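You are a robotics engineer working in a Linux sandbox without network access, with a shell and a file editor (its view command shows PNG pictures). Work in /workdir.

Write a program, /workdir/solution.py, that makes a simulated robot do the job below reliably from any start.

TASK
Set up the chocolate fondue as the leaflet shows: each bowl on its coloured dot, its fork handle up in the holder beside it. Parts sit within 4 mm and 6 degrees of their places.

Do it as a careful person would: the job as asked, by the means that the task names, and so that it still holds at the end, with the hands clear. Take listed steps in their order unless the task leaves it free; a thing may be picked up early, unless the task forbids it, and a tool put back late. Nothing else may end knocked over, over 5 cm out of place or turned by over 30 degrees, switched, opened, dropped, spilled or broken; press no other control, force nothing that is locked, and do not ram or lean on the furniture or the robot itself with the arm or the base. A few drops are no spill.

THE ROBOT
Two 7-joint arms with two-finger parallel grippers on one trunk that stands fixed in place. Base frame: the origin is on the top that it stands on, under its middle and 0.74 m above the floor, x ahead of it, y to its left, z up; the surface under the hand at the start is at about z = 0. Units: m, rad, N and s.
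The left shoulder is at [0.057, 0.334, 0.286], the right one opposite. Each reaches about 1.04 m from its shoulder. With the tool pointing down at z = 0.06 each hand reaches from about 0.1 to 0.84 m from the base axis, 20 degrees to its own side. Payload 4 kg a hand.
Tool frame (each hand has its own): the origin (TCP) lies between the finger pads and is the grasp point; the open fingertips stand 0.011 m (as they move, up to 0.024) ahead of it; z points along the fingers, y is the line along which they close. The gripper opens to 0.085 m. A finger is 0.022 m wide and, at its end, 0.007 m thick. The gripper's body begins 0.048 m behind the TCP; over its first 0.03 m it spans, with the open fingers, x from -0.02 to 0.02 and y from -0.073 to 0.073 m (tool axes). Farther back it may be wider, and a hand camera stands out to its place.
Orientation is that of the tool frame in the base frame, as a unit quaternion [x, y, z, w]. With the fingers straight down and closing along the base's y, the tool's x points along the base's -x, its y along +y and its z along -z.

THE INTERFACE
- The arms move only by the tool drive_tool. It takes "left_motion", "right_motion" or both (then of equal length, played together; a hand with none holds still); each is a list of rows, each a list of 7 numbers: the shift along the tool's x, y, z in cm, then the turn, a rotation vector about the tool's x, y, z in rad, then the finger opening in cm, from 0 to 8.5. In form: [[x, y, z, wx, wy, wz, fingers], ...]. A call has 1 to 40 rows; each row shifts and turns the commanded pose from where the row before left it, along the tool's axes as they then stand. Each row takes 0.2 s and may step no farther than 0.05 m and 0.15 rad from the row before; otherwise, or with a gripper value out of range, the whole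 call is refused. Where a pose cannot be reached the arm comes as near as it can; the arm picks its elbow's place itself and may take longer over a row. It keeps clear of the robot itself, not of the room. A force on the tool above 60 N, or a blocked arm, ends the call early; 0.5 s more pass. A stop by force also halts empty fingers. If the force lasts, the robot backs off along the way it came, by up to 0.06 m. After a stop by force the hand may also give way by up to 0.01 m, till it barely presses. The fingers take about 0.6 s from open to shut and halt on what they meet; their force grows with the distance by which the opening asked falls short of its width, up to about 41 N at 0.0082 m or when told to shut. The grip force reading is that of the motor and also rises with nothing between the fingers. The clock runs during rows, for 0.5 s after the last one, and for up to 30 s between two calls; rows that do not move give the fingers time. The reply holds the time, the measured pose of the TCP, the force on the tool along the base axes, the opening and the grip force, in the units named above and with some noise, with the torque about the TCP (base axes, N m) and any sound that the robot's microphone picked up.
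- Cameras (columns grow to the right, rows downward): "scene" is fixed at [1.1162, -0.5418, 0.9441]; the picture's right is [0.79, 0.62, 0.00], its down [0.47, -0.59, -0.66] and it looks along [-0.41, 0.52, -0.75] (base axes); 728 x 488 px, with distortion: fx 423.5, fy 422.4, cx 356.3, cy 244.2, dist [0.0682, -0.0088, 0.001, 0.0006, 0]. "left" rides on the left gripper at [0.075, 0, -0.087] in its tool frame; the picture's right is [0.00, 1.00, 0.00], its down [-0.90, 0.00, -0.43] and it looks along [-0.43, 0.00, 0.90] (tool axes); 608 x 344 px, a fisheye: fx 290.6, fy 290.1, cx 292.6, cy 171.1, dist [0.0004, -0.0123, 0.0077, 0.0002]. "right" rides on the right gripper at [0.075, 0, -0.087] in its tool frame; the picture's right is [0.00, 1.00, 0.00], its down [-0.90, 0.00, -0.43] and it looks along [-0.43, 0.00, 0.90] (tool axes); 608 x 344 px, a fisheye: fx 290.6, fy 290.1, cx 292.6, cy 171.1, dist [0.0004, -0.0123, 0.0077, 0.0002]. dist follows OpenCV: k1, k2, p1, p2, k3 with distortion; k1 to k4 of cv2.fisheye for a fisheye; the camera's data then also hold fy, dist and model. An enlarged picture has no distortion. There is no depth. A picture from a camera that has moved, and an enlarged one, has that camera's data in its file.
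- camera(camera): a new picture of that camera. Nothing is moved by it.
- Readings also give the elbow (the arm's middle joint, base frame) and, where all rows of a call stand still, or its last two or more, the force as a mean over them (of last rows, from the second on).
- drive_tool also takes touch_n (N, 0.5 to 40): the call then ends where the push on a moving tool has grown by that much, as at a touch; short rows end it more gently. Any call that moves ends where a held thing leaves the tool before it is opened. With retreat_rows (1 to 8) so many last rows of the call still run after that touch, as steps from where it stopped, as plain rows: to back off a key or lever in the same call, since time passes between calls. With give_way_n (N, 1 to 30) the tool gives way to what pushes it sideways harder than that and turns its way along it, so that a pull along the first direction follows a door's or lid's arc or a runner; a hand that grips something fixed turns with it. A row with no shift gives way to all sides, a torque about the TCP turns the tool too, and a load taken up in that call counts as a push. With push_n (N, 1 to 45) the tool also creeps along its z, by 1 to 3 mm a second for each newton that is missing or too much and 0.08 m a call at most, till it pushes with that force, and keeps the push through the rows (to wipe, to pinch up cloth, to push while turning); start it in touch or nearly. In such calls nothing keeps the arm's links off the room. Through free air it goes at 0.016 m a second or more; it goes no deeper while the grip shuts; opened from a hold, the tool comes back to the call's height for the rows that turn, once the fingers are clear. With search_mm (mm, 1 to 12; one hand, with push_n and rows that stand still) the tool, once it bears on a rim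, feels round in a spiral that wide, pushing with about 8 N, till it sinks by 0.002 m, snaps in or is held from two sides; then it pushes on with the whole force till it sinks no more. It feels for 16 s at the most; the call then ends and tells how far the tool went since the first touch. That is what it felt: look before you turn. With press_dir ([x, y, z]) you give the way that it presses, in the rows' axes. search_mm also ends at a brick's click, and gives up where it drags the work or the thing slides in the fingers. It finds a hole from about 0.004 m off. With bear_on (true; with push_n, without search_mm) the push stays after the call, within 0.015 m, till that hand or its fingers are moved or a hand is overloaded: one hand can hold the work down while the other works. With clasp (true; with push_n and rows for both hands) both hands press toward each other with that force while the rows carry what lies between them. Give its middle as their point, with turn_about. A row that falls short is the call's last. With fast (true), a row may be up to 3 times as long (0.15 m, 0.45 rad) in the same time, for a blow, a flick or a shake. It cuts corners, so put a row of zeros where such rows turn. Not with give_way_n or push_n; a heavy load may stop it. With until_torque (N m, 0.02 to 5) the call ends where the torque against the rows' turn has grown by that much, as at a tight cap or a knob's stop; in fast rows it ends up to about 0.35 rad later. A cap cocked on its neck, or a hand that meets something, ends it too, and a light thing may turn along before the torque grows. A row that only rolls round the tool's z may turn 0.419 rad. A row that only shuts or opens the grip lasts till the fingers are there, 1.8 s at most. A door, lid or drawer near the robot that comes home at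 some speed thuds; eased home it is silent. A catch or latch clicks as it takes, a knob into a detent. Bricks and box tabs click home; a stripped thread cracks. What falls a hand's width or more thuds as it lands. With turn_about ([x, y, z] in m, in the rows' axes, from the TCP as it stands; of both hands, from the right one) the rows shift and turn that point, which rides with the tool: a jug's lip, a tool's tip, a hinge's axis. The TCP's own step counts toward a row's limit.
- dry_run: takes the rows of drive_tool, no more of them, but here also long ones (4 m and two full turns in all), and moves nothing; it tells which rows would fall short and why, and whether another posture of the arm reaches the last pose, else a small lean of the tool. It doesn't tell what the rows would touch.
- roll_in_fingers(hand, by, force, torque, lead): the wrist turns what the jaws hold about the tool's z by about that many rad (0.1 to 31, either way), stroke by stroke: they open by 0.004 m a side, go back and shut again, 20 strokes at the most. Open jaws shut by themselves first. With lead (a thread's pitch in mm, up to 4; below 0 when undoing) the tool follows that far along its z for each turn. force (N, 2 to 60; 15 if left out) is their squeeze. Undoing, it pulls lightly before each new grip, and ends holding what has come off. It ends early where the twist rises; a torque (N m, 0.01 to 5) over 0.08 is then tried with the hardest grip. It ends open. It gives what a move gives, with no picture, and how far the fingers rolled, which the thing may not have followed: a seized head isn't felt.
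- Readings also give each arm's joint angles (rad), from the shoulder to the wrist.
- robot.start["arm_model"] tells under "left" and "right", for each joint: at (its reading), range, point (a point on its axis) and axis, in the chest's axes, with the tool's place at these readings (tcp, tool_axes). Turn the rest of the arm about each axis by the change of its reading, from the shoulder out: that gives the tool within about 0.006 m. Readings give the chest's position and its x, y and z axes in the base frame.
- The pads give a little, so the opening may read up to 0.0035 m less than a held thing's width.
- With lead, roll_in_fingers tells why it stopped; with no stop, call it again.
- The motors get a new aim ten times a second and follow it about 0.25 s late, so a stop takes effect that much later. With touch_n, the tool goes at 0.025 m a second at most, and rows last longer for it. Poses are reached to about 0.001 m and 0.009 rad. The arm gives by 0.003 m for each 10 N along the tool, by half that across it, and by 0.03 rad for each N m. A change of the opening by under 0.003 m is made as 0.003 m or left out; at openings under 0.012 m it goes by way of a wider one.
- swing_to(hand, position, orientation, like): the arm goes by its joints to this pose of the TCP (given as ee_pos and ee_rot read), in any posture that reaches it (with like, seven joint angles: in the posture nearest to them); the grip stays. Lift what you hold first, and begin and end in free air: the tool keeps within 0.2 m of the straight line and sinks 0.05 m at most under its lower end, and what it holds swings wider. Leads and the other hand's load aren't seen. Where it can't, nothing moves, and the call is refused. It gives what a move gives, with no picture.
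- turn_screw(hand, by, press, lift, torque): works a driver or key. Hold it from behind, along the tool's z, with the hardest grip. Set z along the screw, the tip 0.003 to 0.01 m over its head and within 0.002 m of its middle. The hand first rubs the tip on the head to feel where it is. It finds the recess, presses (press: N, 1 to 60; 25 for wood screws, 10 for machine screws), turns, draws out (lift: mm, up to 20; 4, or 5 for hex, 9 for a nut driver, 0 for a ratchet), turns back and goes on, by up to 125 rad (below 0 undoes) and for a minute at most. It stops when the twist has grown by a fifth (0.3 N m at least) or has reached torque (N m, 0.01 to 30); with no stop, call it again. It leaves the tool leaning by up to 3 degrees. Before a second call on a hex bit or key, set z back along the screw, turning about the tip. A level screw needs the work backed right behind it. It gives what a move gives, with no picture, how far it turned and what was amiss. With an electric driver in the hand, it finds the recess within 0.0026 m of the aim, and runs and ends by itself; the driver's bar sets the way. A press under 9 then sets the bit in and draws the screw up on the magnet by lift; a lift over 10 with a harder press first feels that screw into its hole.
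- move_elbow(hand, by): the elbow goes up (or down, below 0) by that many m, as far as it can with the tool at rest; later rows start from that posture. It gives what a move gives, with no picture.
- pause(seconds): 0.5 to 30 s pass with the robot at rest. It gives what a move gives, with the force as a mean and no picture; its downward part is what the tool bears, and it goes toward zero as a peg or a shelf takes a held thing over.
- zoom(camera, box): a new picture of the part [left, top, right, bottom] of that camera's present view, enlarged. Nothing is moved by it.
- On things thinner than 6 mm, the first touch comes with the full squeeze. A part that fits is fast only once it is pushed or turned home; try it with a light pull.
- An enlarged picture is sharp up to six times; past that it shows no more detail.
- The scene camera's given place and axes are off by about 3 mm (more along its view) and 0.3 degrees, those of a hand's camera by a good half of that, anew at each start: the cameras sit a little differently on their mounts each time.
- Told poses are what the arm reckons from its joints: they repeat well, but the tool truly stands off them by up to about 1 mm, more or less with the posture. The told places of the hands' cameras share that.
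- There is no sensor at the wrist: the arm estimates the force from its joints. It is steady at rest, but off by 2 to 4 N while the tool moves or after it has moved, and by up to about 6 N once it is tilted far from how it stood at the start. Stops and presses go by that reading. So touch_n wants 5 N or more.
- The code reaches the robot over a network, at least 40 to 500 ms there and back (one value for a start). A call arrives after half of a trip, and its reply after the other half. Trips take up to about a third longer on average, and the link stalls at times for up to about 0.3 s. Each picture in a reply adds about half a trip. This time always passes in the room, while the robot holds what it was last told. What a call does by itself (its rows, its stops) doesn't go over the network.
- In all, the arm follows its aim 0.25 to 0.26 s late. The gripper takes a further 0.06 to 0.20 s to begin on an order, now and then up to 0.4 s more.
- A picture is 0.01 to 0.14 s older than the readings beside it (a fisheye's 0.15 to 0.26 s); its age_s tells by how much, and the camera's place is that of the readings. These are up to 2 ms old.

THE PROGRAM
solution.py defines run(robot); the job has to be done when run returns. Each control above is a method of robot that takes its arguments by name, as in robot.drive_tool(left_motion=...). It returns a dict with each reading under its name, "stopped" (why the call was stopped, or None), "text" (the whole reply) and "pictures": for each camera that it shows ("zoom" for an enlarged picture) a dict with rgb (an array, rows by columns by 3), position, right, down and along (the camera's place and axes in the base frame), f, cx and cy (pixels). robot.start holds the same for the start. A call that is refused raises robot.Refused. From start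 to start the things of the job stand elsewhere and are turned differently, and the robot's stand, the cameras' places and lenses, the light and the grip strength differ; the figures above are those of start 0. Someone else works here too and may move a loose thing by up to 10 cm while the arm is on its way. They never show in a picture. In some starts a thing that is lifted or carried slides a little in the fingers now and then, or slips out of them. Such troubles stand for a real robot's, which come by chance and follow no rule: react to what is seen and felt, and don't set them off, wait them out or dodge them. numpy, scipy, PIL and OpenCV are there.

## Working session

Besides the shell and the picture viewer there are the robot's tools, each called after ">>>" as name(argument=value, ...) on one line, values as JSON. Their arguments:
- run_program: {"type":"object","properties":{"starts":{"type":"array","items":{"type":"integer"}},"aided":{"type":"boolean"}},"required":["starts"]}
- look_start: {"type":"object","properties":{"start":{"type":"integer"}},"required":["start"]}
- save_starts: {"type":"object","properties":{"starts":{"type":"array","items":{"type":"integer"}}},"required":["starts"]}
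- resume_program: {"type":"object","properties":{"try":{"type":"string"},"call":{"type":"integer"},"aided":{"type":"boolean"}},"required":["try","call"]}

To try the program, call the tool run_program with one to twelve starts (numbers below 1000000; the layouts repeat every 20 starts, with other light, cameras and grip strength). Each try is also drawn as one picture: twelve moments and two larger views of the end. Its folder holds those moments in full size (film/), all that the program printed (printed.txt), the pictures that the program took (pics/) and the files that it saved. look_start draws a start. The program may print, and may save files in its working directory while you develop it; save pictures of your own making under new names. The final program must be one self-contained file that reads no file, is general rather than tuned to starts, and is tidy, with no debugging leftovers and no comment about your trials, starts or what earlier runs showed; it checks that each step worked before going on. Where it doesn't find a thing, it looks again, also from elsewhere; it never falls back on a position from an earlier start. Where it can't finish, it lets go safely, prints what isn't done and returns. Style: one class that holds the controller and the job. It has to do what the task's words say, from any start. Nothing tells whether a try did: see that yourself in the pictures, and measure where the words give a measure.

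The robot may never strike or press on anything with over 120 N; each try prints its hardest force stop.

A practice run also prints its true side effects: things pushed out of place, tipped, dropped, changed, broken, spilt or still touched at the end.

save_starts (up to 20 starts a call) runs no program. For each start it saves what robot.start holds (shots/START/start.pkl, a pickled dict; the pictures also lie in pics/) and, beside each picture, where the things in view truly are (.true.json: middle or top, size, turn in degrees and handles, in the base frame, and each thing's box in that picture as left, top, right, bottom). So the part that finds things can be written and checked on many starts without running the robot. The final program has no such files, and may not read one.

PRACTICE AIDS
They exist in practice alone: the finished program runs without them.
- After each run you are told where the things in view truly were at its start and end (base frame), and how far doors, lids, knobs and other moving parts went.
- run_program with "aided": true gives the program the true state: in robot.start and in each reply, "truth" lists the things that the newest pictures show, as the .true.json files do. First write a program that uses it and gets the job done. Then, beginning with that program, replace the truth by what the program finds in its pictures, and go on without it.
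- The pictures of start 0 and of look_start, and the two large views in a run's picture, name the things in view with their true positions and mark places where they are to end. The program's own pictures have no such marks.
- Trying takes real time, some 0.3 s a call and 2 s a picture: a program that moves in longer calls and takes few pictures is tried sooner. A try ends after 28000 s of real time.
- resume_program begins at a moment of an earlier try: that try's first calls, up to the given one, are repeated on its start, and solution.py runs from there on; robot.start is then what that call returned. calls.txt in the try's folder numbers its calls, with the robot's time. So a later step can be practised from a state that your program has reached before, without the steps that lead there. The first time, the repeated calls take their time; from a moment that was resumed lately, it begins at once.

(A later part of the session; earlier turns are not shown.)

```bash
cd /workdir && cat src/d_parts.py; cat build.py; cat scratch/lv.sh; cat scratch/dev.py
```

```text
# ---------------------------------------------------------------- the parts and their places

def grip(height, ahead, lean=0.0, offset=0.0, bearing=0.0, flip=0.0):
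    """A tool pose in a part's axes; the pads touch at a height and offset, so many mm ahead of the TCP."""
    touch = about(2, bearing) @ rigid([0, offset * MM, height * MM]) @ about(2, flip)
    return touch @ DOWN @ about(1, lean) @ along(2, -ahead * MM)


def lying_grip(height, past, lean, width, **more):
    """A grip on a lying part, with the fingertips so many mm below its axis."""
    slant = abs(np.pi / 2 - abs(lean))
    return grip(height, fingertip(width * MM) / MM - (past - 11 * np.sin(slant)) / np.cos(slant), lean, **more)


def make_part(shape, place, depth, width, opening, grips, squeeze=0, turns=24, needs=()):
    """A part with its place on the board, how deep it goes in there, and its grips, each with a cost."""
    return dict(shape=shape, place=rigid(np.multiply(place, MM)), depth=depth * MM, width=width * MM,
                opening=opening * MM, squeeze=squeeze * MM, turns=about(2, full_turn(turns)), needs=needs,
                grips=np.array([pose for pose, _ in grips]), costs=np.array([cost for _, cost in grips]),
                balls=tube_balls(shape["tubes"]))


def make_parts():
    """The parts in the leaflet's order."""
    slants, flips = (-1.5, -1.15, -0.8, 0.8, 1.15, 1.5), (0, np.pi)
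    parts = {"tealight": make_part(
        TEALIGHT, (0, 0, BOARD_TOP), 6, 37.5, 52, squeeze=32, grips=[(grip(12, 18.5), 0)]
        + [(grip(12, 20, lean), 1) for lean in (-0.17, 0.17)] + [(lying_grip(13, 4, lean, 38), 4) for lean in slants])}
    legs = ["leg 1", "leg 2", "leg 3"]
    for name, at in zip(legs, SOCKETS):
        parts[name] = make_part(
            LEG, (*at, BOARD_TOP), 16, 12, 21, grips=[(grip(62, 11, lean), 3 * abs(lean)) for lean in (0, -0.17, 0.17, -0.35)]
            + [(lying_grip(height, 4, lean, 12), 4 + abs(lean - 0.8)) for height in (66, 52, 38, 20) for lean in slants])
    parts["ring"] = make_part(
        RING, (0, 0, 93), 12, 7.3, 26, turns=3, needs=legs, grips=[
            (grip(5, 20.5, lean, 44.6, np.radians(bearing - 90), flip), 6 * abs(lean) + abs(bearing) / 50)
            for bearing in (-22.5, -7.5, 7.5, 22.5) for flip in flips for lean in (0, -0.1, 0.1)])
    parts["pot"] = make_part(
        POT, (0, 0, 74), 28, 9, 28, needs=["ring"],
        grips=[(grip(50, 12, lean, 44, 0, flip), 8 * abs(lean)) for flip in flips for lean in (0, -0.17, 0.17)]
        + [(lying_grip(54, 10, lean, 9, offset=44, flip=flip), 4) for lean in slants for flip in flips])
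    for colour, at in DOTS.items():
        parts[colour + " bowl"] = make_part(
            bowl_shape(colour), (*at, BOARD_TOP), 5, 56, 68, squeeze=49,
            grips=[(grip(24, 9, lean), 2 * abs(lean)) for lean in (0, -0.17, 0.17, -0.35)]
            + [(lying_grip(24, 9, lean, 56), 4) for lean in slants])
    for colour, at in HOLDERS.items():
        parts[colour + " fork"] = make_part(
            fork_shape(colour), (*at, BOARD_TOP), 45, 11.7, 18, turns=48,
            grips=[(lying_grip(height, 5.5, np.pi / 2 - slant, 12), 2 * abs(slant - 0.07) + 3 * (abs(slant) > 0.2) + (161 - height) / 40)
                   for height in (161, 140, 120) for slant in (-0.7, -0.3, -0.12, 0, 0.12, 0.3, 0.5, 0.85)])
    return parts


PARTS = make_parts()
FORKS = [colour + " fork" for colour in HOLDERS]
SHAPES = {"board": BOARD, "leaflet": LEAFLET, "pot tray": POT_TRAY, "fork tray": FORK_TRAY,
          **{name: part["shape"] for name, part in PARTS.items()}}
KITS = {"right": ["pot tray", *list(PARTS)[:6]], "left": ["fork tray", *list(PARTS)[6:]]}

# A fork has play in its holder. Left alone, it leans by 7 degrees toward a flat side of its head, with its
# foot against the opposite wall. Eased over to that wall, it stays upright.
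FORK_FACING = -0.26      # the flat side's heading, from that of the fingers that took the fork from its rests
FORK_LEANING = 17 * MM   # how far the handle stands from the holder's axis when it leans
FORK_UPRIGHT = 3.2 * MM  # and how far to the other side it is eased


def fork_moves(goals, foot):
    """From tool poses that hold a fork upright: where it is let go leaning, and where the push begins and ends."""
    ahead = heading(goals[..., :3, 2])
    leaning = rigid(foot + 1.5 * MM * ahead, 0.087 * np.cross(ahead, [0, 0, 1])) @ rigid(-foot) @ goals
    square = rigid(foot, [0, 0, FORK_FACING]) @ rigid(-foot) @ goals
    square[..., 2, 3] = foot[2] + 155 * MM
    facing = heading(square[..., :3, 2])
    return leaning, *(rigid((shift - 11.5 * MM) * facing) @ square for shift in (-FORK_LEANING - 7 * MM, FORK_UPRIGHT))


# Room that is kept free. The trays and the board stand in a row; its axes are the board's, with x away from the robot.
# Other people's things lie at the table's ends. All of the room behind the board is shunned until the leaflet is seen.
TALLEST = 272
TABLE = make_solid(boxes=[(0, 0, -200, 2000, 2000, 200)])
TABLE_ENDS = make_solid(boxes=[box for side in (-1, 1) for box in (
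    (0, side * 850, 0, 600, 300, 70), (-340, side * 830, 0, 260, 300, TALLEST))])
BACKDROP = make_solid(boxes=[(-0.57 * back, 0, -20 - back, 155, 330, 20) for back in (0, 40, 80)])
POLE = make_solid([(0, 0, 0, 25, 0, 1000), (0, 0, 0, 70, 0, 140)])
import sys
src=''.join(open(f'/workdir/src/{n}.py').read() for n in ['a_shapes','b_vision','c_body','d_parts','e_job'])
if len(sys.argv)>1: src+='\n\n'+open('/workdir/scratch/dev.py').read()+'\n'+'\n'.join(sys.argv[2:])+'\n'
open('/workdir/solution.py','w').write(src)
#!/bin/bash
# lv.sh RUN_DIR T0 T1
awk -v a=$2 -v b=$3 '$1>=a && $1<=b' /workdir/runs/$1/log.txt | grep -v " m[0-9]* .* e0\.[0-3]" | grep -v "elbow" | grep -v "stopped: stopped" | cut -c1-170 | sed 's/\.0\([],]\)/\1/g; s/ 0\.0[0-9]* w/ w/; s/ F \[[^]]*\]//; s/ err \[-\?[01]\(\.[0-9]\)\?, -\?[01]\(\.[0-9]\)\?, -\?[01]\(\.[0-9]\)\?\]//; s/np.int64//g; s/{.touch_n.: \([0-9]*\)}/t\1/; s/  */ /g'
import pickle, time, traceback, copy
STOP_AFTER=None; ONLY=None; DROPS=[]; RND=[None]
LOG=open('log.txt','w'); VIEWS=[]; MEAS=[]; TRUTH={}; NOW=[0]; CALLS=[0]; T0=time.time()
def log(*a): print('%6.1f #%d'%(NOW[0],CALLS[0]),*a,file=LOG,flush=True)
def r_(x,n=1): return np.round(np.asarray(x,float),n).tolist()
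class Spy:
    def __init__(s,r): s.r=r; s.start=r.start; s.Refused=r.Refused
    def __getattr__(s,k):
        def f(**kw):
            CALLS[0]+=1
            try: rep=getattr(s.r,k)(**kw)
            except s.r.Refused as e: log('REFUSED',k,str(e)[:200]); CALLS[0]-=0; raise
            NOW[0]=rep.get('time_s',NOW[0])
            if rep.get('truth'): TRUTH['last']=rep['truth']
            if rep.get('stopped'): log('   stopped:',rep['stopped'][:110])
            for l in rep['text'].split('\n'):
                if any(w in l for w in ('sound','heard','thud','short','microphone')): log('   TEXT',l[:200])
            s.last=rep; return rep
        return f
def truth_err(name,pose):
    key={'board':'fondue board','tealight':'tealight','ring':'pot ring','pot':'fondue pot'}.get(name) or ('black leg' if 'leg' in name else name.replace(' bowl',' dip bowl').replace(' fork',' fondue fork'))
    sh=SHAPES[name]; c=apply(pose,((sh['low']+sh['high'])/2)[None])[0]
    ts=[t for t in TRUTH.get('last',[]) if key in t['name']]
    if not ts: return ''
    t=min(ts,key=lambda t:length(np.array(t['centre'])-c)); return 'err%s tilt %s'%(r_((c-t['centre'])*1000),t['tilt'])
def wrapm(name,after=None,before=None):
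    f=getattr(Fondue,name)
    def g(self,*a,**k):
        if before: before(self,*a,**k)
        t=time.process_time(); r=f(self,*a,**k)
        if after: after(self,r,time.process_time()-t,*a,**k)
        return r
    setattr(Fondue,name,g)
def _pic(self,v,dt,hand,*a,**k):
    v['id']=len(VIEWS); d={k:x for k,x in v.items() if k not in('maps','free')}; d.update(width=self.width[hand],mount=self.mount[hand],tool=dict(self.tool),truth=TRUTH.get('last'),call=CALLS[0]); VIEWS.append(d)
wrapm('picture',_pic)
def _meas(self,r,dt,name,views,guess,spread,pivot=None):
    d=invert(guess)@r['pose']; MEAS.append(dict(name=name,views=[v['id'] for v in views],guess=guess,spread=spread,pivot=pivot,result=r,pose=dict(self.pose)))
    log('  m%d'%(len(MEAS)-1),name,[v['id'] for v in views],'e%.2f p%.2f s%.2f'%(r['edge'],r['paint'],r['shown']),'d',r_((r['pose'][:3,3]-guess[:3,3])*1000),r_(np.degrees(turn_of(r['pose']@invert(guess)))),truth_err(name,r['pose']))
wrapm('measure',_meas)
wrapm('spot',lambda self,r,dt,name,*a,**k: log(' spot',name,r,'%.1fs'%dt,r and r_(self.pose[name][:3,3]*1000)))
wrapm('calibrate',lambda self,r,dt,h: log('calib',h,r_((invert(self.told_mount[h])@self.mount[h])[:3,3]*1000,2),r_(np.degrees(turn_of(invert(self.told_mount[h])@self.mount[h])),2),r_(self.pose['board'][:3,3]*1000),r_(np.degrees(turn_of(self.pose['board'])),2)))
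def _drive(self,r,dt,h,path,**k):
    e=path[-1]@invert(self.tool[h]); log('   drive',h[0],len(path),k or '',r_(self.tool[h][:3,3]*1000,0),'err',r_((self.tool[h][:3,3]-path[-1][:3,3])*1000),'%.3f'%length(turn_of(e)),'w%.1f'%(self.width[h]*1000),'F',self.robot.last[h+'_contact_force'],r_(self.angles[h]) if len(path)>14 and not k else '')
wrapm('drive',_drive)
wrapm('swing_through',lambda self,r,dt,h,st: log('   swing',h[0],len(st),r_(self.tool[h][:3,3]*1000,0),r_(self.angles[h]),'off %.2f'%abs(self.angles[h]-st[-1]).max()))
wrapm('raise_elbow',lambda self,r,dt,h: log('   elbow',h,r_(self.angles[h],2)))
wrapm('plan_pick',lambda self,r,dt,h,n,room,most: log(' plan',h,n,room,most,'%.1fs'%dt,r and r[:2]))
for _n in ('install','find','put','check','take','set_down','stand_fork','right_fork','review','step_aside'): wrapm(_n,None,(lambda _n: lambda self,*a: log(_n.upper(),*[x for x in a if isinstance(x,str)]))(_n))
wrapm('is_placed',lambda self,r,dt,n: self.misfit(n)[0]<.02 and log(' placed',n,r,'%.1fmm %.1fdeg'%(self.misfit(n)[0]*1000,np.degrees(self.misfit(n)[1])),true_fit(n,self)))
def true_fit(name,job):
    key={'tealight':'tealight','ring':'pot ring','pot':'fondue pot'}.get(name) or ('black leg' if 'leg' in name else name.replace(' bowl',' dip bowl').replace(' fork',' fondue fork'))
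    c=apply(job.place_of(name)[0],np.array([[0,0,SHAPES[name]['high'][2]/2]]))[0]
    ts=[t for t in TRUTH.get('last',[]) if key in t['name']]
    if not ts: return ''
    t=min(ts,key=lambda t:length(np.array(t['centre'])-c)); return 'TRUE %.1fmm %sdeg'%(1000*length(t['centre']-c),t['tilt'])
_go=Fondue.go
def _drop_go(self,hand,way):
    name=self.held[hand]
    if name not in DROPS: return _go(self,hand,way)
    DROPS.remove(name)
    if RND[0] is None: RND[0]=np.random.default_rng(int(self.robot.start['pictures']['scene']['rgb'].sum()))
    rnd=RND[0]; w=np.array([len(s)*(4 if is_swing(s) else 1) for s in way],float); k=rnd.choice(len(way),p=w/w.sum()); st=way[k]; i=rnd.integers(len(st))+1
    if LATE and name not in FORKS: k=len(way)-1; st=way[k]; i=rnd.integers(int(len(st)*.55),len(st))+1
    _go(self,hand,way[:k]); wide=min(self.width[hand]+.012,.085)
    if is_swing(st): self.swing_through(hand,st[:i]); rows=[[0,0,0,0,0,0,100*wide]]
    else:
        path=st[:i]; steps=invert(np.concatenate([self.tool[hand][None],path[:-1]]))@path
        rows=np.c_[100*steps[:,:3,3],turn_of(steps),np.full(len(path),100*self.opening[hand])]; rows[-2:,6]=100*wide
        if LATE and 'leg' in name and len(rows)>4: a=rnd.uniform(0,6.3); rows[-5:-3,3:6]=[.09*np.cos(a),.09*np.sin(a),0]
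        rows=rows.tolist()
    self.note(self.robot.drive_tool(**{hand+'_motion':rows+[[0,0,0,0,0,0,100*wide]]*2})); self.opening[hand]=wide
    self.pose[name],self.held[hand]=self.held_pose(hand),None; self.missed.add(name)
    self.robot.pause(seconds=2); rep=self.robot.camera(camera='scene')
    key={'tealight':'tealight','ring':'pot ring','pot':'fondue pot'}.get(name) or ('black leg' if 'leg' in name else name.replace(' bowl',' dip bowl').replace(' fork',' fondue fork'))
    log('DROP',name,'from',r_(middle_of(SHAPES[name],self.pose[name])*1000,0),'to',[(r_(np.array(t['centre'])*1000,0),t['tilt']) for t in rep.get('truth',[]) if key in t['name']])
    raise RuntimeError(f"the {name} was dropped")
Fondue.go=_drop_go
QUIET=False; LATE=False
_print=print
def print(*a,**k):
    if 'file' in k or not QUIET or str(a[0])[0] in 'NT': _print(*a,**k)
    if 'file' not in k: log('PRINT',*a)
def run(robot):
    job=Fondue(Spy(robot))
    try:
        if STOP_AFTER=='ready': job.get_ready()
        else:
            if ONLY:
                for n in list(PARTS):
                    if not any(o in n for o in ONLY): PARTS[n]['needs']=['never']
            job.work()
    except Exception: print(traceback.format_exc()[-900:])
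    finally:
        for v in VIEWS: v['rgb']=cv2.imencode('.png',v['rgb'])[1]
        pickle.dump(dict(views=VIEWS,meas=MEAS,pose=job.pose),open('dev.pkl','wb')); log('real',time.time()-T0,'cpu',time.process_time())
```

```bash
cd /workdir && scratch/lv.sh 033_start1 284 360 | tail -40; ls runs/033_start1 runs/033_start1/film | head -40
```

```text
 359.8 #135 plan left leg 2 0.005 inf 0.2s None
 359.8 #135 plan right leg 2 0.005 None 0.3s None
 359.8 #135 plan left leg 2 0.005 None 0.2s None
 359.8 #135 PRINT leg 2: there is no room to grip the leg 2
 359.8 #135 INSTALL leg 2
 359.8 #135 TAKE leg 2
 359.8 #135 plan right leg 2 0.015 3.5 0.3s None
 359.8 #135 plan left leg 2 0.015 3.5 0.2s None
 359.8 #135 plan right leg 2 0.015 inf 0.3s None
 359.8 #135 plan left leg 2 0.015 inf 0.2s None
 359.8 #135 plan right leg 2 0.005 inf 0.3s None
 359.8 #135 plan left leg 2 0.005 inf 0.2s None
 359.8 #135 plan right leg 2 0.005 None 0.3s None
 359.8 #135 plan left leg 2 0.005 None 0.2s None
 359.8 #135 PRINT leg 2: there is no room to grip the leg 2
 359.8 #135 INSTALL leg 2
 359.8 #135 TAKE leg 2
 359.8 #135 plan right leg 2 0.015 3.5 0.4s None
 359.8 #135 plan left leg 2 0.015 3.5 0.2s None
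 359.8 #135 plan right leg 2 0.015 inf 0.4s None
 359.8 #135 plan left leg 2 0.015 inf 0.2s None
 359.8 #135 plan right leg 2 0.005 inf 0.4s None
 359.8 #135 plan left leg 2 0.005 inf 0.2s None
 359.8 #135 plan right leg 2 0.005 None 0.4s None
 359.8 #135 plan left leg 2 0.005 None 0.2s None
 359.8 #135 PRINT leg 2: there is no room to grip the leg 2
 359.8 #135 INSTALL leg 2
 359.8 #135 TAKE leg 2
 359.8 #135 plan right leg 2 0.015 3.5 0.4s None
 359.8 #135 plan left leg 2 0.015 3.5 0.2s None
 359.8 #135 plan right leg 2 0.015 inf 0.4s None
 359.8 #135 plan left leg 2 0.015 inf 0.2s None
 359.8 #135 plan right leg 2 0.005 inf 0.3s None
 359.8 #135 plan left leg 2 0.005 inf 0.2s None
 359.8 #135 plan right leg 2 0.005 None 0.3s None
 359.8 #135 plan left leg 2 0.005 None 0.2s None
 359.8 #135 PRINT leg 2: there is no room to grip the leg 2
 359.8 #135 INSTALL leg 3
 359.8 #135 TAKE leg 3
 359.8 #135 plan right leg 3 0.015 3.5 1.1s ((10), (0))
runs/033_start1:
calls.txt
dev.pkl
film
film.png
log.txt
pics
printed.txt
solution.py

runs/033_start1/film:
00_0s.png
01_23s.png
02_64s.png
03_98s.png
04_123s.png
05_160s.png
06_236s.png
07_285s.png
08_394s.png
09_501s.png
10_625s.png
11_732s.png
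```

```bash
cd /workdir && scratch/lv.sh 033_start17 186 375 | cut -c1-150 | head -120
```

```text
 186.4 #82 DROP leg 1 from [453, 46, 117] to [([464, -2, 32], 103), ([679, -212, 49], 0), ([680, -165, 49], 0)]
 186.4 #82 PRINT leg 1: the leg 1 was dropped
 186.4 #82 INSTALL leg 1
 186.4 #82 FIND leg 1
 195.8 #84 drive r 20 [418, -420, 320] w23.6 [0.3, 0.2, 0.7, 1.7, -0.1, 1.3, -0.7]
 199.9 #86 drive l 12 [457, 78, 220] w85.2 
 203.0 #88 drive l 10 [464, -20, 212] w85.2 
 203.0 #89 m93 leg 1 [23, 24] e0.43 p0.44 s0.93 d [5.8, -8.9, -2.2] [-4.4, -3.9, 0] err[-8.1, 37.8, 27.1] tilt 103
 203.0 #89 m94 leg 1 [23, 24] e0.45 p0.40 s0.99 d [0.3, 0.2, -0.5] [0.8, -0.6, 0] err[-8.3, 37.4, 26.6] tilt 103
 203.0 #89 m95 leg 1 [23, 24] e0.66 p0.42 s0.80 d [1.4, -0.1, -0.9] [0.2, -1.4, -0] err[3, -16.2, 13.6] tilt 103
 203.0 #89 m96 leg 1 [23, 24] e0.66 p0.42 s0.80 d [0.2, -0.2, -1.6] [0.1, -0.2, 0] err[3.1, -16.5, 12] tilt 103
 203.0 #89 m97 leg 1 [23, 24] e0.66 p0.42 s0.80 d [0, -0, -0.2] [-0, 0, -0] err[3.1, -16.5, 11.8] tilt 103
 203.0 #89 m99 leg 1 [23, 24] e0.53 p0.27 s0.40 d [0.4, 1.8, 8] [-0.2, -0, -0] err[-152, 42.1, 22.5] tilt 103
 203.0 #89 m102 leg 1 [23, 24] e0.46 p0.32 s0.83 d [2.2, -3.2, -1.3] [0.4, -2.3, -0] err[-11, 37.2, 28.1] tilt 103
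 203.0 #89 m103 leg 1 [23, 24] e0.58 p0.45 s0.99 d [1, -0.6, -1.4] [-0, -1.2, -0] err[2.2, -13.4, 28] tilt 103
 203.0 #89 m104 leg 1 [23, 24] e0.63 p0.44 s0.99 d [1.5, -5.6, -7.4] [-2.9, -1, -0.1] err[3, -16.8, 20.6] tilt 103
 203.0 #89 m105 leg 1 [23, 24] e0.65 p0.42 s0.84 d [-0.3, 1.6, -0.1] [1.2, 0.2, 0] err[2.8, -16.1, 20.5] tilt 103
 203.0 #89 m106 leg 1 [23, 24] e0.47 p0.36 s0.60 d [-0.4, 0.5, -1.6] [0.5, 0.1, 0] err[-148.4, 40, 27.9] tilt 103
 203.0 #89 m107 leg 1 [23, 24] e0.49 p0.26 s0.59 d [-2.6, 0.1, -2.9] [-0, 0.5, 0] err[-150.7, 40.2, 25] tilt 103
 203.0 #89 m108 leg 1 [23, 24] e0.46 p0.35 s0.54 d [-1.3, 0.9, 0.2] [-0.8, 1, 0] err[-151.3, 41.7, 25.2] tilt 103
 203.0 #89 m110 leg 1 [23, 24] e0.50 p0.47 s0.42 d [-0.3, 1.5, -0.3] [0, 0.4, -0.8] err[137, 242.7, -23.3] tilt 103
 203.0 #89 m111 leg 1 [23, 24] e0.54 p0.54 s0.39 d [-0.2, -0.2, 0.4] [0, 0.8, 0.5] err[136.7, 242.9, -23.6] tilt 103
 203.0 #89 m112 leg 1 [23, 24] e0.53 p0.52 s0.39 d [-0, -0.1, 0.1] [0, 0.1, 0.1] err[136.7, 242.9, -23.6] tilt 103
 203.0 #89 m113 leg 1 [23, 24] e0.52 p0.40 s0.46 d [0.1, 0.5, -0.8] [0, 1.3, 0.8] err[125.1, 242.9, -23] tilt 103
 203.0 #89 m114 leg 1 [23, 24] e0.53 p0.38 s0.46 d [0, 0.1, -0.1] [0, 0.2, 0.2] err[125.1, 242.8, -23] tilt 103
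 203.0 #89 m116 leg 1 [23, 24] e0.67 p0.33 s0.62 d [2.9, 0.1, 0.4] [0, 0.1, -0.3] err[33.7, 244.9, -22.5] tilt 103
 203.0 #89 m117 leg 1 [23, 24] e0.80 p0.51 s0.84 d [-0.2, 0.5, 2.8] [0.1, 0, -0] err[-1.7, 11.3, -4.6] tilt 103
 203.0 #89 m118 leg 1 [23, 24] e0.79 p0.51 s0.86 d [-0, 0, -0.2] [1.4, 0.3, 0] err[-1.7, 11.3, -3.7] tilt 103
 203.0 #89 m119 leg 1 [23, 24] e0.78 p0.51 s0.91 d [0, 0, -0] [0.1, 0, 0] err[-1.7, 11.3, -3.6] tilt 103
 203.0 #89 m120 leg 1 [23, 24] e0.77 p0.50 s0.96 d [-0.2, 0.9, 4.1] [3.7, 0.7, 0.1] err[0.3, 0.5, -3.3] tilt 103
 203.0 #89 m121 leg 1 [23, 24] e0.74 p0.51 s0.96 d [-0, 0, 0.4] [0.5, 0.1, -0] err[0.3, 0.6, -3.2] tilt 103
 203.0 #89 m122 leg 1 [23, 24] e0.76 p0.50 s0.93 d [-0.3, 0.3, 3.4] [0.2, 0, 0.2] err[0.4, 0.3, -4.2] tilt 103
 203.0 #89 m123 leg 1 [23, 24] e0.76 p0.51 s0.95 d [-0.1, 0.1, 3.3] [3.3, 0.6, 0.1] err[0.3, 0.5, -3.4] tilt 103
 203.0 #89 m124 leg 1 [23, 24] e0.75 p0.51 s0.98 d [-0, -0, 0.5] [0.5, 0.1, 0] err[0.3, 0.6, -3.2] tilt 103
 203.0 #89 m125 leg 1 [23, 24] e0.79 p0.51 s0.87 d [0.2, -0.8, -0.4] [1, 0.2, 0.1] err[-1.7, 11.3, -3.8] tilt 103
 203.0 #89 m126 leg 1 [23, 24] e0.78 p0.51 s0.90 d [0, -0, -0.1] [0.4, 0.1, 0] err[-1.7, 11.3, -3.6] tilt 103
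 203.0 #89 m127 leg 1 [23, 24] e0.41 p0.33 s0.67 d [0.5, -0.5, 0.7] [-0, -0.1, -0] err[135.2, 230.7, -7.2] tilt 103
 203.0 #89 m128 leg 1 [23, 24] e0.55 p0.47 s0.99 d [0.7, 5.7, -10.6] [0, 0.8, -0.4] err[22.9, 240.3, -17.9] tilt 103
 203.0 #89 m129 leg 1 [23, 24] e0.58 p0.41 s0.99 d [7.4, 5.2, -4.3] [0.1, 1.3, 2.4] err[30.3, 243.7, -21.2] tilt 103
 203.0 #89 m130 leg 1 [23, 24] e0.59 p0.40 s0.73 d [2, 0.7, -0.8] [0, 0.3, 0.1] err[32.3, 244.2, -21.8] tilt 103
 203.0 #89 m131 leg 1 [23, 24] e0.64 p0.38 s0.99 d [-1, 3.7, -3.4] [-0.1, -1.5, -1.9] err[33.8, 242.1, -20.2] tilt 103
 203.0 #89 m132 leg 1 [23, 24] e0.64 p0.39 s0.95 d [0.1, 0.7, -0.8] [-0, -0.6, -0.4] err[33.8, 242.5, -20.6] tilt 103
 203.0 #89 m133 leg 1 [23, 24] e0.53 p0.48 s0.82 d [0.6, 1.2, -1.8] [1.2, -1.5, -0] err[-3, 15.2, 12.7] tilt 103
 203.0 #89 m134 leg 1 [23, 24] e0.65 p0.48 s0.80 d [-0.4, 2.1, 0.4] [1.8, 0.4, 0.1] err[-3.1, 15.9, 13] tilt 103
 203.0 #89 m135 leg 1 [23, 24] e0.65 p0.48 s0.80 d [-0, 0.2, 0.1] [0.2, -0, 0] err[-3.1, 16, 13.1] tilt 103
 203.0 #89 m136 leg 1 [23, 24] e0.66 p0.45 s0.80 d [-0.1, 4.1, -1.9] [-0, -1.5, 0] err[3.1, -16.7, 12.5] tilt 103
 203.0 #89 m137 leg 1 [23, 24] e0.66 p0.42 s0.80 d [0.1, 0.4, -0.7] [0.3, -0.1, 0] err[3.1, -16.5, 11.8] tilt 103
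 203.0 #89 m138 leg 1 [23, 24] e0.66 p0.42 s0.79 d [0, 0, -0] [0, -0, 0] err[3.1, -16.5, 11.8] tilt 103
 203.0 #89 m140 leg 1 [23, 24] e0.50 p0.26 s0.79 d [-0.5, 8.3, -1.5] [5.3, -1.1, 0.1] err[19.6, -65.7, 11.9] tilt 103
 203.0 #89 m141 leg 1 [23, 24] e0.51 p0.25 s0.78 d [-0.1, 1.4, 0.3] [0.5, -1.4, -0.1] err[18.4, -64.7, 12.1] tilt 103
 203.0 #89 m143 leg 1 [23, 24] e0.60 p0.53 s0.99 d [2.2, 2.6, -1.8] [0.9, -1.8, -0] err[-1.7, 5.5, 27.5] tilt 103
 203.0 #89 m144 leg 1 [23, 24] e0.60 p0.50 s0.99 d [-0.5, 2.8, 1.7] [3.3, 0.5, 0.1] err[-1.8, 5.8, 29.1] tilt 103
 203.0 #89 m145 leg 1 [23, 24] e0.60 p0.50 s0.99 d [0.1, -0.8, 0.4] [-0.4, -0, -0] err[-1.7, 5.2, 29.6] tilt 103
 203.0 #89 m146 leg 1 [23, 24] e0.59 p0.45 s0.99 d [-1.4, 7.7, -3.5] [-0.4, -1.3, 0] err[2.4, -14.2, 25.9] tilt 103
 203.0 #89 m147 leg 1 [23, 24] e0.64 p0.45 s0.88 d [0.2, -0, -2.6] [0.3, -0.2, 0] err[2.5, -14.5, 23.3] tilt 103
 203.0 #89 m148 leg 1 [23, 24] e0.64 p0.45 s0.86 d [0.1, -0.2, -0.3] [-0.1, -0.1, -0] err[2.5, -14.6, 23] tilt 103
 203.0 #89 m151 leg 1 [23, 24] e0.56 p0.53 s0.69 d [0.1, 0.8, -0.8] [-0.2, -1.3, 2.3] err[75.4, 242.8, -22.6] tilt 103
 203.0 #89 m152 leg 1 [23, 24] e0.59 p0.48 s0.69 d [0.3, -2.1, 0] [-0.1, -0.3, 3.7] err[75.9, 243.4, -22.3] tilt 103
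 203.0 #89 m153 leg 1 [23, 24] e0.60 p0.42 s0.54 d [0.1, -0.2, 0.1] [0, 0.3, 0.7] err[76, 243.7, -22.5] tilt 103
 203.0 #89 m154 leg 1 [23, 24] e0.55 p0.46 s0.68 d [-0.6, 2.2, 0.6] [-0.1, -0.6, 2.8] err[62.7, 244.2, -22.7] tilt 103
 203.0 #89 m155 leg 1 [23, 24] e0.55 p0.42 s0.59 d [0.7, 0.8, -0.2] [-0, 0.3, 1.1] err[63.3, 244.3, -22.7] tilt 103
 203.0 #89 m156 leg 1 [23, 24] e0.44 p0.38 s0.35 d [2.1, 2.3, 3.5] [-0, 0.1, -0.4] err[162, 238.1, -19.5] tilt 103
 203.0 #89 m157 leg 1 [23, 24] e0.62 p0.43 s0.50 d [4.2, 0.1, -2.4] [-0.1, 1.3, -2.3] err[166.2, 239.8, -20.9] tilt 103
 203.0 #89 m158 leg 1 [23, 24] e0.53 p0.43 s0.42 d [-0.3, 0.6, -0.5] [-0, -0.2, 0] err[166, 240.4, -21.5] tilt 103
 203.0 #89 m159 leg 1 [23, 24] e0.63 p0.32 s0.40 d [1.2, 3.6, -1.1] [-0, 1.1, -2.4] err[175.3, 240.3, -21.5] tilt 103
 203.0 #89 m160 leg 1 [23, 24] e0.54 p0.30 s0.31 d [0.2, 0.7, -0.8] [-0, -0.5, -0.4] err[175.5, 240.7, -22] tilt 103
 203.0 #89 m163 leg 1 [23, 24] e0.42 p0.26 s0.99 d [1.5, 4.6, 10.9] [0, 0.3, -0.3] err[72.5, 224.9, 2.9] tilt 103
 203.0 #89 m165 leg 1 [23, 24] e0.75 p0.49 s0.87 d [1.8, -9.9, 3.3] [0.1, 0, 0] err[0.4, 0.3, -4.4] tilt 103
 203.0 #89 m166 leg 1 [23, 24] e0.76 p0.51 s0.94 d [-0.1, 0.1, 3.6] [3.3, 0.6, 0] err[0.3, 0.5, -3.4] tilt 103
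 203.0 #89 m167 leg 1 [23, 24] e0.75 p0.51 s0.98 d [-0, -0, 0.6] [0.5, 0.1, 0] err[0.3, 0.6, -3.2] tilt 103
 203.0 #89 m168 leg 1 [23, 24] e0.79 p0.51 s0.87 d [0.1, -0.8, -0.2] [1.1, 0.2, -0] err[-1.7, 11.3, -3.8] tilt 103
 203.0 #89 m169 leg 1 [23, 24] e0.78 p0.51 s0.90 d [0, -0, -0.1] [0.4, 0.1, 0] err[-1.7, 11.3, -3.6] tilt 103
 203.0 #89 spot leg 1 True 20.1s [470.3, -33.5, 27.4]
 203.0 #89 TAKE leg 1
 203.0 #89 plan left leg 1 0.015 3.5 1.0s ((0), (18))
 227.6 #90 drive l 12 [450, 72, 99] w85.2 
 227.6 #91 m171 leg 1 [25] e0.62 p0.31 s0.81 d [-0.7, 0.7, -0.2] [0, 0, 0.2] err[-2.5, 11.9, -4.7] tilt 103
 229.6 #92 drive l 1 [450, 72, 99] w21.6 
 231.1 #93 drive l 4 [455, 45, 70] w21.6 
 233.2 #94 drive l 7 t9 [457, 33, 57] w21.6 
 234.8 #95 drive l 5 t9 [459, 25, 48] w21.6 
 236.1 #96 drive l 1 [459, 25, 48] w12.1 
 238.2 #97 drive l 7 [459, 25, 103] w12.1 
 238.2 #97 PUT left leg 1
 243.3 #98 drive l 21 [447, 21, 120] w12.1 [0.9, 1, -0.3, 1.1, 0.7, 1.7, 0.6]
 243.3 #99 m172 leg 1 [26] e0.67 p0.45 s0.44 d [-0.2, 0.6, 0.2] [0.3, -0.1, 0] err[0.9, 4.9, 12.3] tilt 167
 243.3 #99 m173 leg 1 [26] e0.78 p0.40 s0.54 d [0.4, 2.4, -0.4] [3.7, -1, 0] err[0.7, 4.2, 11.6] tilt 167
 243.3 #99 m174 leg 1 [26] e0.78 p0.40 s0.54 d [-0, -0, 0] [0.1, -0, 0] err[0.6, 4.1, 11.6] tilt 167
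 243.3 #99 m175 board [26] e0.83 p0.42 s0.57 d [-0.4, -0.2, 0.1] [0, -0, 0.1] err[0.1, 0.4, -0.3] tilt 0
 246.5 #100 drive l 7 t8 [448, 23, 108] w12.1 
 248.0 #101 drive l 4 t8 [448, 22, 102] w12.1 
 249.6 #102 drive l 4 t8 [448, 22, 98] w12.1 
 251.7 #103 drive l 12 t8 [447, 22, 89] err [-0.5, -0.4, 20.1] w12.1 
 253.2 #104 drive l 4 [448, 23, 114] w12.1 
 253.2 #105 m176 leg 1 [27] e0.84 p0.42 s0.37 d [-0.4, -0.1, -0.5] [0, 0.1, 0] err[0.5, 4.5, 11.5] tilt 170
 253.2 #105 m177 board [27] e0.84 p0.42 s0.58 d [-0.1, -0.2, -0.1] [0, -0, -0] err[0, 0.2, -0.4] tilt 0
 255.7 #106 drive l 4 t10 [448, 22, 108] w12.1 
 257.2 #107 drive l 4 t10 [447, 23, 102] w12.1 
 258.7 #108 drive l 4 t10 [448, 22, 98] w12.1 
 260.8 #109 drive l 12 t10 [448, 22, 89] err [0, -0.4, 20.3] w12.1 
 262.3 #110 drive l 4 [448, 23, 114] w12.1 
 272.1 #111 drive r 36 [536, -102, 126] w23.6 [-0.2, 1.2, -0.3, 1.1, -0.7, 1.6, 2.3]
 273.6 #112 drive r 1 [536, -102, 126] w85.2 
 281.5 #114 drive r 33 [503, 40, 239] w84.8 [0.7, 0.9, 0.3, 0.6, -0.4, 1.8, -0.5]
 281.5 #115 m179 leg 1 [28, 29] e0.60 p0.45 s0.91 d [-0, 1.3, -0.9] [9.1, -2.9, -0] err[-1.1, -1.5, 10.2] tilt 171
 281.5 #115 m180 leg 1 [28, 29] e0.66 p0.45 s0.83 d [-0, -0, -0] [-0, -0, -0] err[-1.1, -1.5, 10.1] tilt 171
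 281.5 #115 m181 board [28, 29] e0.87 p0.84 s0.62 d [0.6, 0.6, -0.4] [0, 0, -0] err[0.6, 0.8, -0.8] tilt 0
 287.1 #116 drive l 8 [448, 32, 125] w12.1 
 288.9 #117 drive r 3 [503, 41, 245] w85.2 
 293.4 #119 drive r 12 [527, -21, 222] w85.2 
 293.4 #120 m182 leg 1 [30, 31] e0.60 p0.51 s0.83 d [0.7, -0.4, 0.3] [-0.2, -0.2, -0.1] err[0.3, -0, 11.1] tilt 180
 293.4 #120 m183 leg 1 [30, 31] e0.61 p0.52 s0.83 d [0.8, -0.4, 0.4] [-0, 0, -0] err[0.5, -0.2, 11.2] tilt 180
 293.4 #120 m184 board [30, 31] e0.91 p0.87 s0.67 d [0.5, -0.4, 0.6] [0, 0, -0] err[1.1, 0.4, -0.2] tilt 0
 297.6 #121 drive l 7 t12 [449, 32, 110] w12.1 
 299.1 #122 drive l 4 t12 [449, 32, 104] w12.1 
 300.6 #123 drive l 4 t12 [449, 32, 101] w12.1 
 302.9 #124 drive l 12 t12 [448, 32, 92] err [-0.3, -0.3, 20] w12.1 
 304.4 #125 drive l 4 [449, 32, 116] w12.1 
 306.4 #126 drive r 3 [528, -22, 217] w85.2 
 310.4 #128 drive r 12 [505, 40, 240] w85.2 
```

```bash
cd /workdir && sed -n 1,120p src/a_shapes.py | grep -n -E "LEG|TEALIGHT" ; grep -n "LEG" src/*.py | cut -c1-200; scratch/lv.sh 033_start17 372 1046 | grep -v " m[0-9]* " | grep -v "drive" | cut -c1-150 | head -70
```

```text
src/a_shapes.py:178:LEG_CUPS = [(77.5, y) for y in (12, 59, 106)]
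src/a_shapes.py:201:POT_TRAY = tray_shape([rim(10, 25, 10, *at) for at in LEG_CUPS], tubes=[(*at, 6.8, 10, 0, 25) for at in LEG_CUPS])
src/a_shapes.py:218:LEG = make_shape(
src/a_shapes.py:224:LEG_REVERSED = along(2, 75 * MM) @ about(1, np.pi)
src/d_parts.py:34:            LEG, (*at, BOARD_TOP), 16, 12, 21, grips=[(grip(62, 11, lean), 3 * abs(lean)) for lean in (0, -0.17, 0.17, -0.35)]
src/e_job.py:345:        for guess in (pose, pose @ LEG_REVERSED) if shape is LEG and pose[2, 2] < 0.8 else (pose,):
src/e_job.py:591:        seen = find["edge"] > 0.52 and (from_outside or shape is not LEG or apart(pose, find["pose"])[0] < 0.003)
 372.2 #164 PRINT leg 1: the leg 1 doesn't go into its place
 372.2 #164 SET_DOWN left
 378.2 #167 swing r 2 [420, -420, 320] [-0.2, 0.2, 0, 1.6, -0, 1.3, 0.3] off 0.02
 410.4 #172 INSTALL leg 1
 410.4 #172 FIND leg 1
 418.0 #177 spot leg 1 True 14.0s [649.7, 128.8, 10.2]
 418.0 #177 TAKE leg 1
 418.0 #177 plan left leg 1 0.015 3.5 1.2s ((6), (0))
 446.1 #185 PUT left leg 1
 557.6 #252 PRINT leg 1: the leg 1 doesn't go into its place
 557.6 #252 SET_DOWN left
 591.0 #257 INSTALL leg 1
 591.0 #257 FIND leg 1
 597.8 #262 spot leg 1 True 15.4s [648.4, 70.1, 10.5]
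 597.8 #262 TAKE leg 1
 617.2 #263 plan right leg 1 0.015 3.5 0.9s ((16), (2))
 633.2 #271 PUT right leg 1
 753.0 #338 PRINT leg 1: the leg 1 doesn't go into its place
 753.0 #338 SET_DOWN right
 780.9 #343 INSTALL leg 1
 780.9 #343 FIND leg 1
 792.0 #348 spot leg 1 True 12.8s [351.1, 254, 10.5]
 792.0 #348 TAKE leg 1
 792.0 #348 plan left leg 1 0.015 3.5 1.3s ((11), (1))
 819.1 #356 PUT left leg 1
 867.0 #379 swing r 6 [378, -22, 217] [0, 0.2, -0.9, 2.2, -2, -0.3, -1.2] off 0.05
 885.9 #390 swing r 3 [436, -55, 217] [0.6, 0.3, 0.4, 2, -1, 0.8, -1.3] off 0.03
 929.9 #417 swing r 3 [378, -22, 217] [0, 0.2, -0.9, 2.2, -2, -0.3, -1.2] off 0.03
 948.6 #428 swing r 3 [436, -55, 217] [0.6, 0.3, 0.4, 2, -1, 0.8, -1.3] off 0.03
 972.0 #443 PRINT leg 1: the leg 1 doesn't go into its place
 972.0 #443 SET_DOWN left
1005.5 #448 INSTALL leg 1
1005.5 #448 FIND leg 1
1013.1 #453 spot leg 1 True 15.6s [502, 197.9, 5.2]
1013.1 #453 TAKE leg 1
1013.1 #453 plan left leg 1 0.015 3.5 0.4s None
1033.0 #455 plan right leg 1 0.015 3.5 0.3s None
1033.0 #455 plan left leg 1 0.015 inf 0.3s None
1034.7 #456 plan right leg 1 0.015 inf 0.3s None
1034.7 #456 plan left leg 1 0.005 inf 0.3s None
1036.3 #457 plan right leg 1 0.005 inf 0.3s None
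1036.3 #457 plan left leg 1 0.005 None 0.3s None
1037.9 #458 plan right leg 1 0.005 None 0.3s None
1037.9 #458 PRINT leg 1: there is no room to grip the leg 1
1037.9 #458 INSTALL leg 1
1037.9 #458 TAKE leg 1
1037.9 #458 plan left leg 1 0.015 3.5 0.3s None
1039.5 #459 plan right leg 1 0.015 3.5 0.3s None
1039.5 #459 plan left leg 1 0.015 inf 0.4s None
1041.2 #460 plan right leg 1 0.015 inf 0.3s None
1041.2 #460 plan left leg 1 0.005 inf 0.4s None
1042.9 #461 plan right leg 1 0.005 inf 0.3s None
1042.9 #461 plan left leg 1 0.005 None 0.4s None
1044.6 #462 plan right leg 1 0.005 None 0.3s None
1044.6 #462 PRINT leg 1: there is no room to grip the leg 1
1044.6 #462 INSTALL leg 2
1044.6 #462 TAKE leg 2
1045.9 #463 plan right leg 2 0.015 3.5 1.0s ((6), (0))
```

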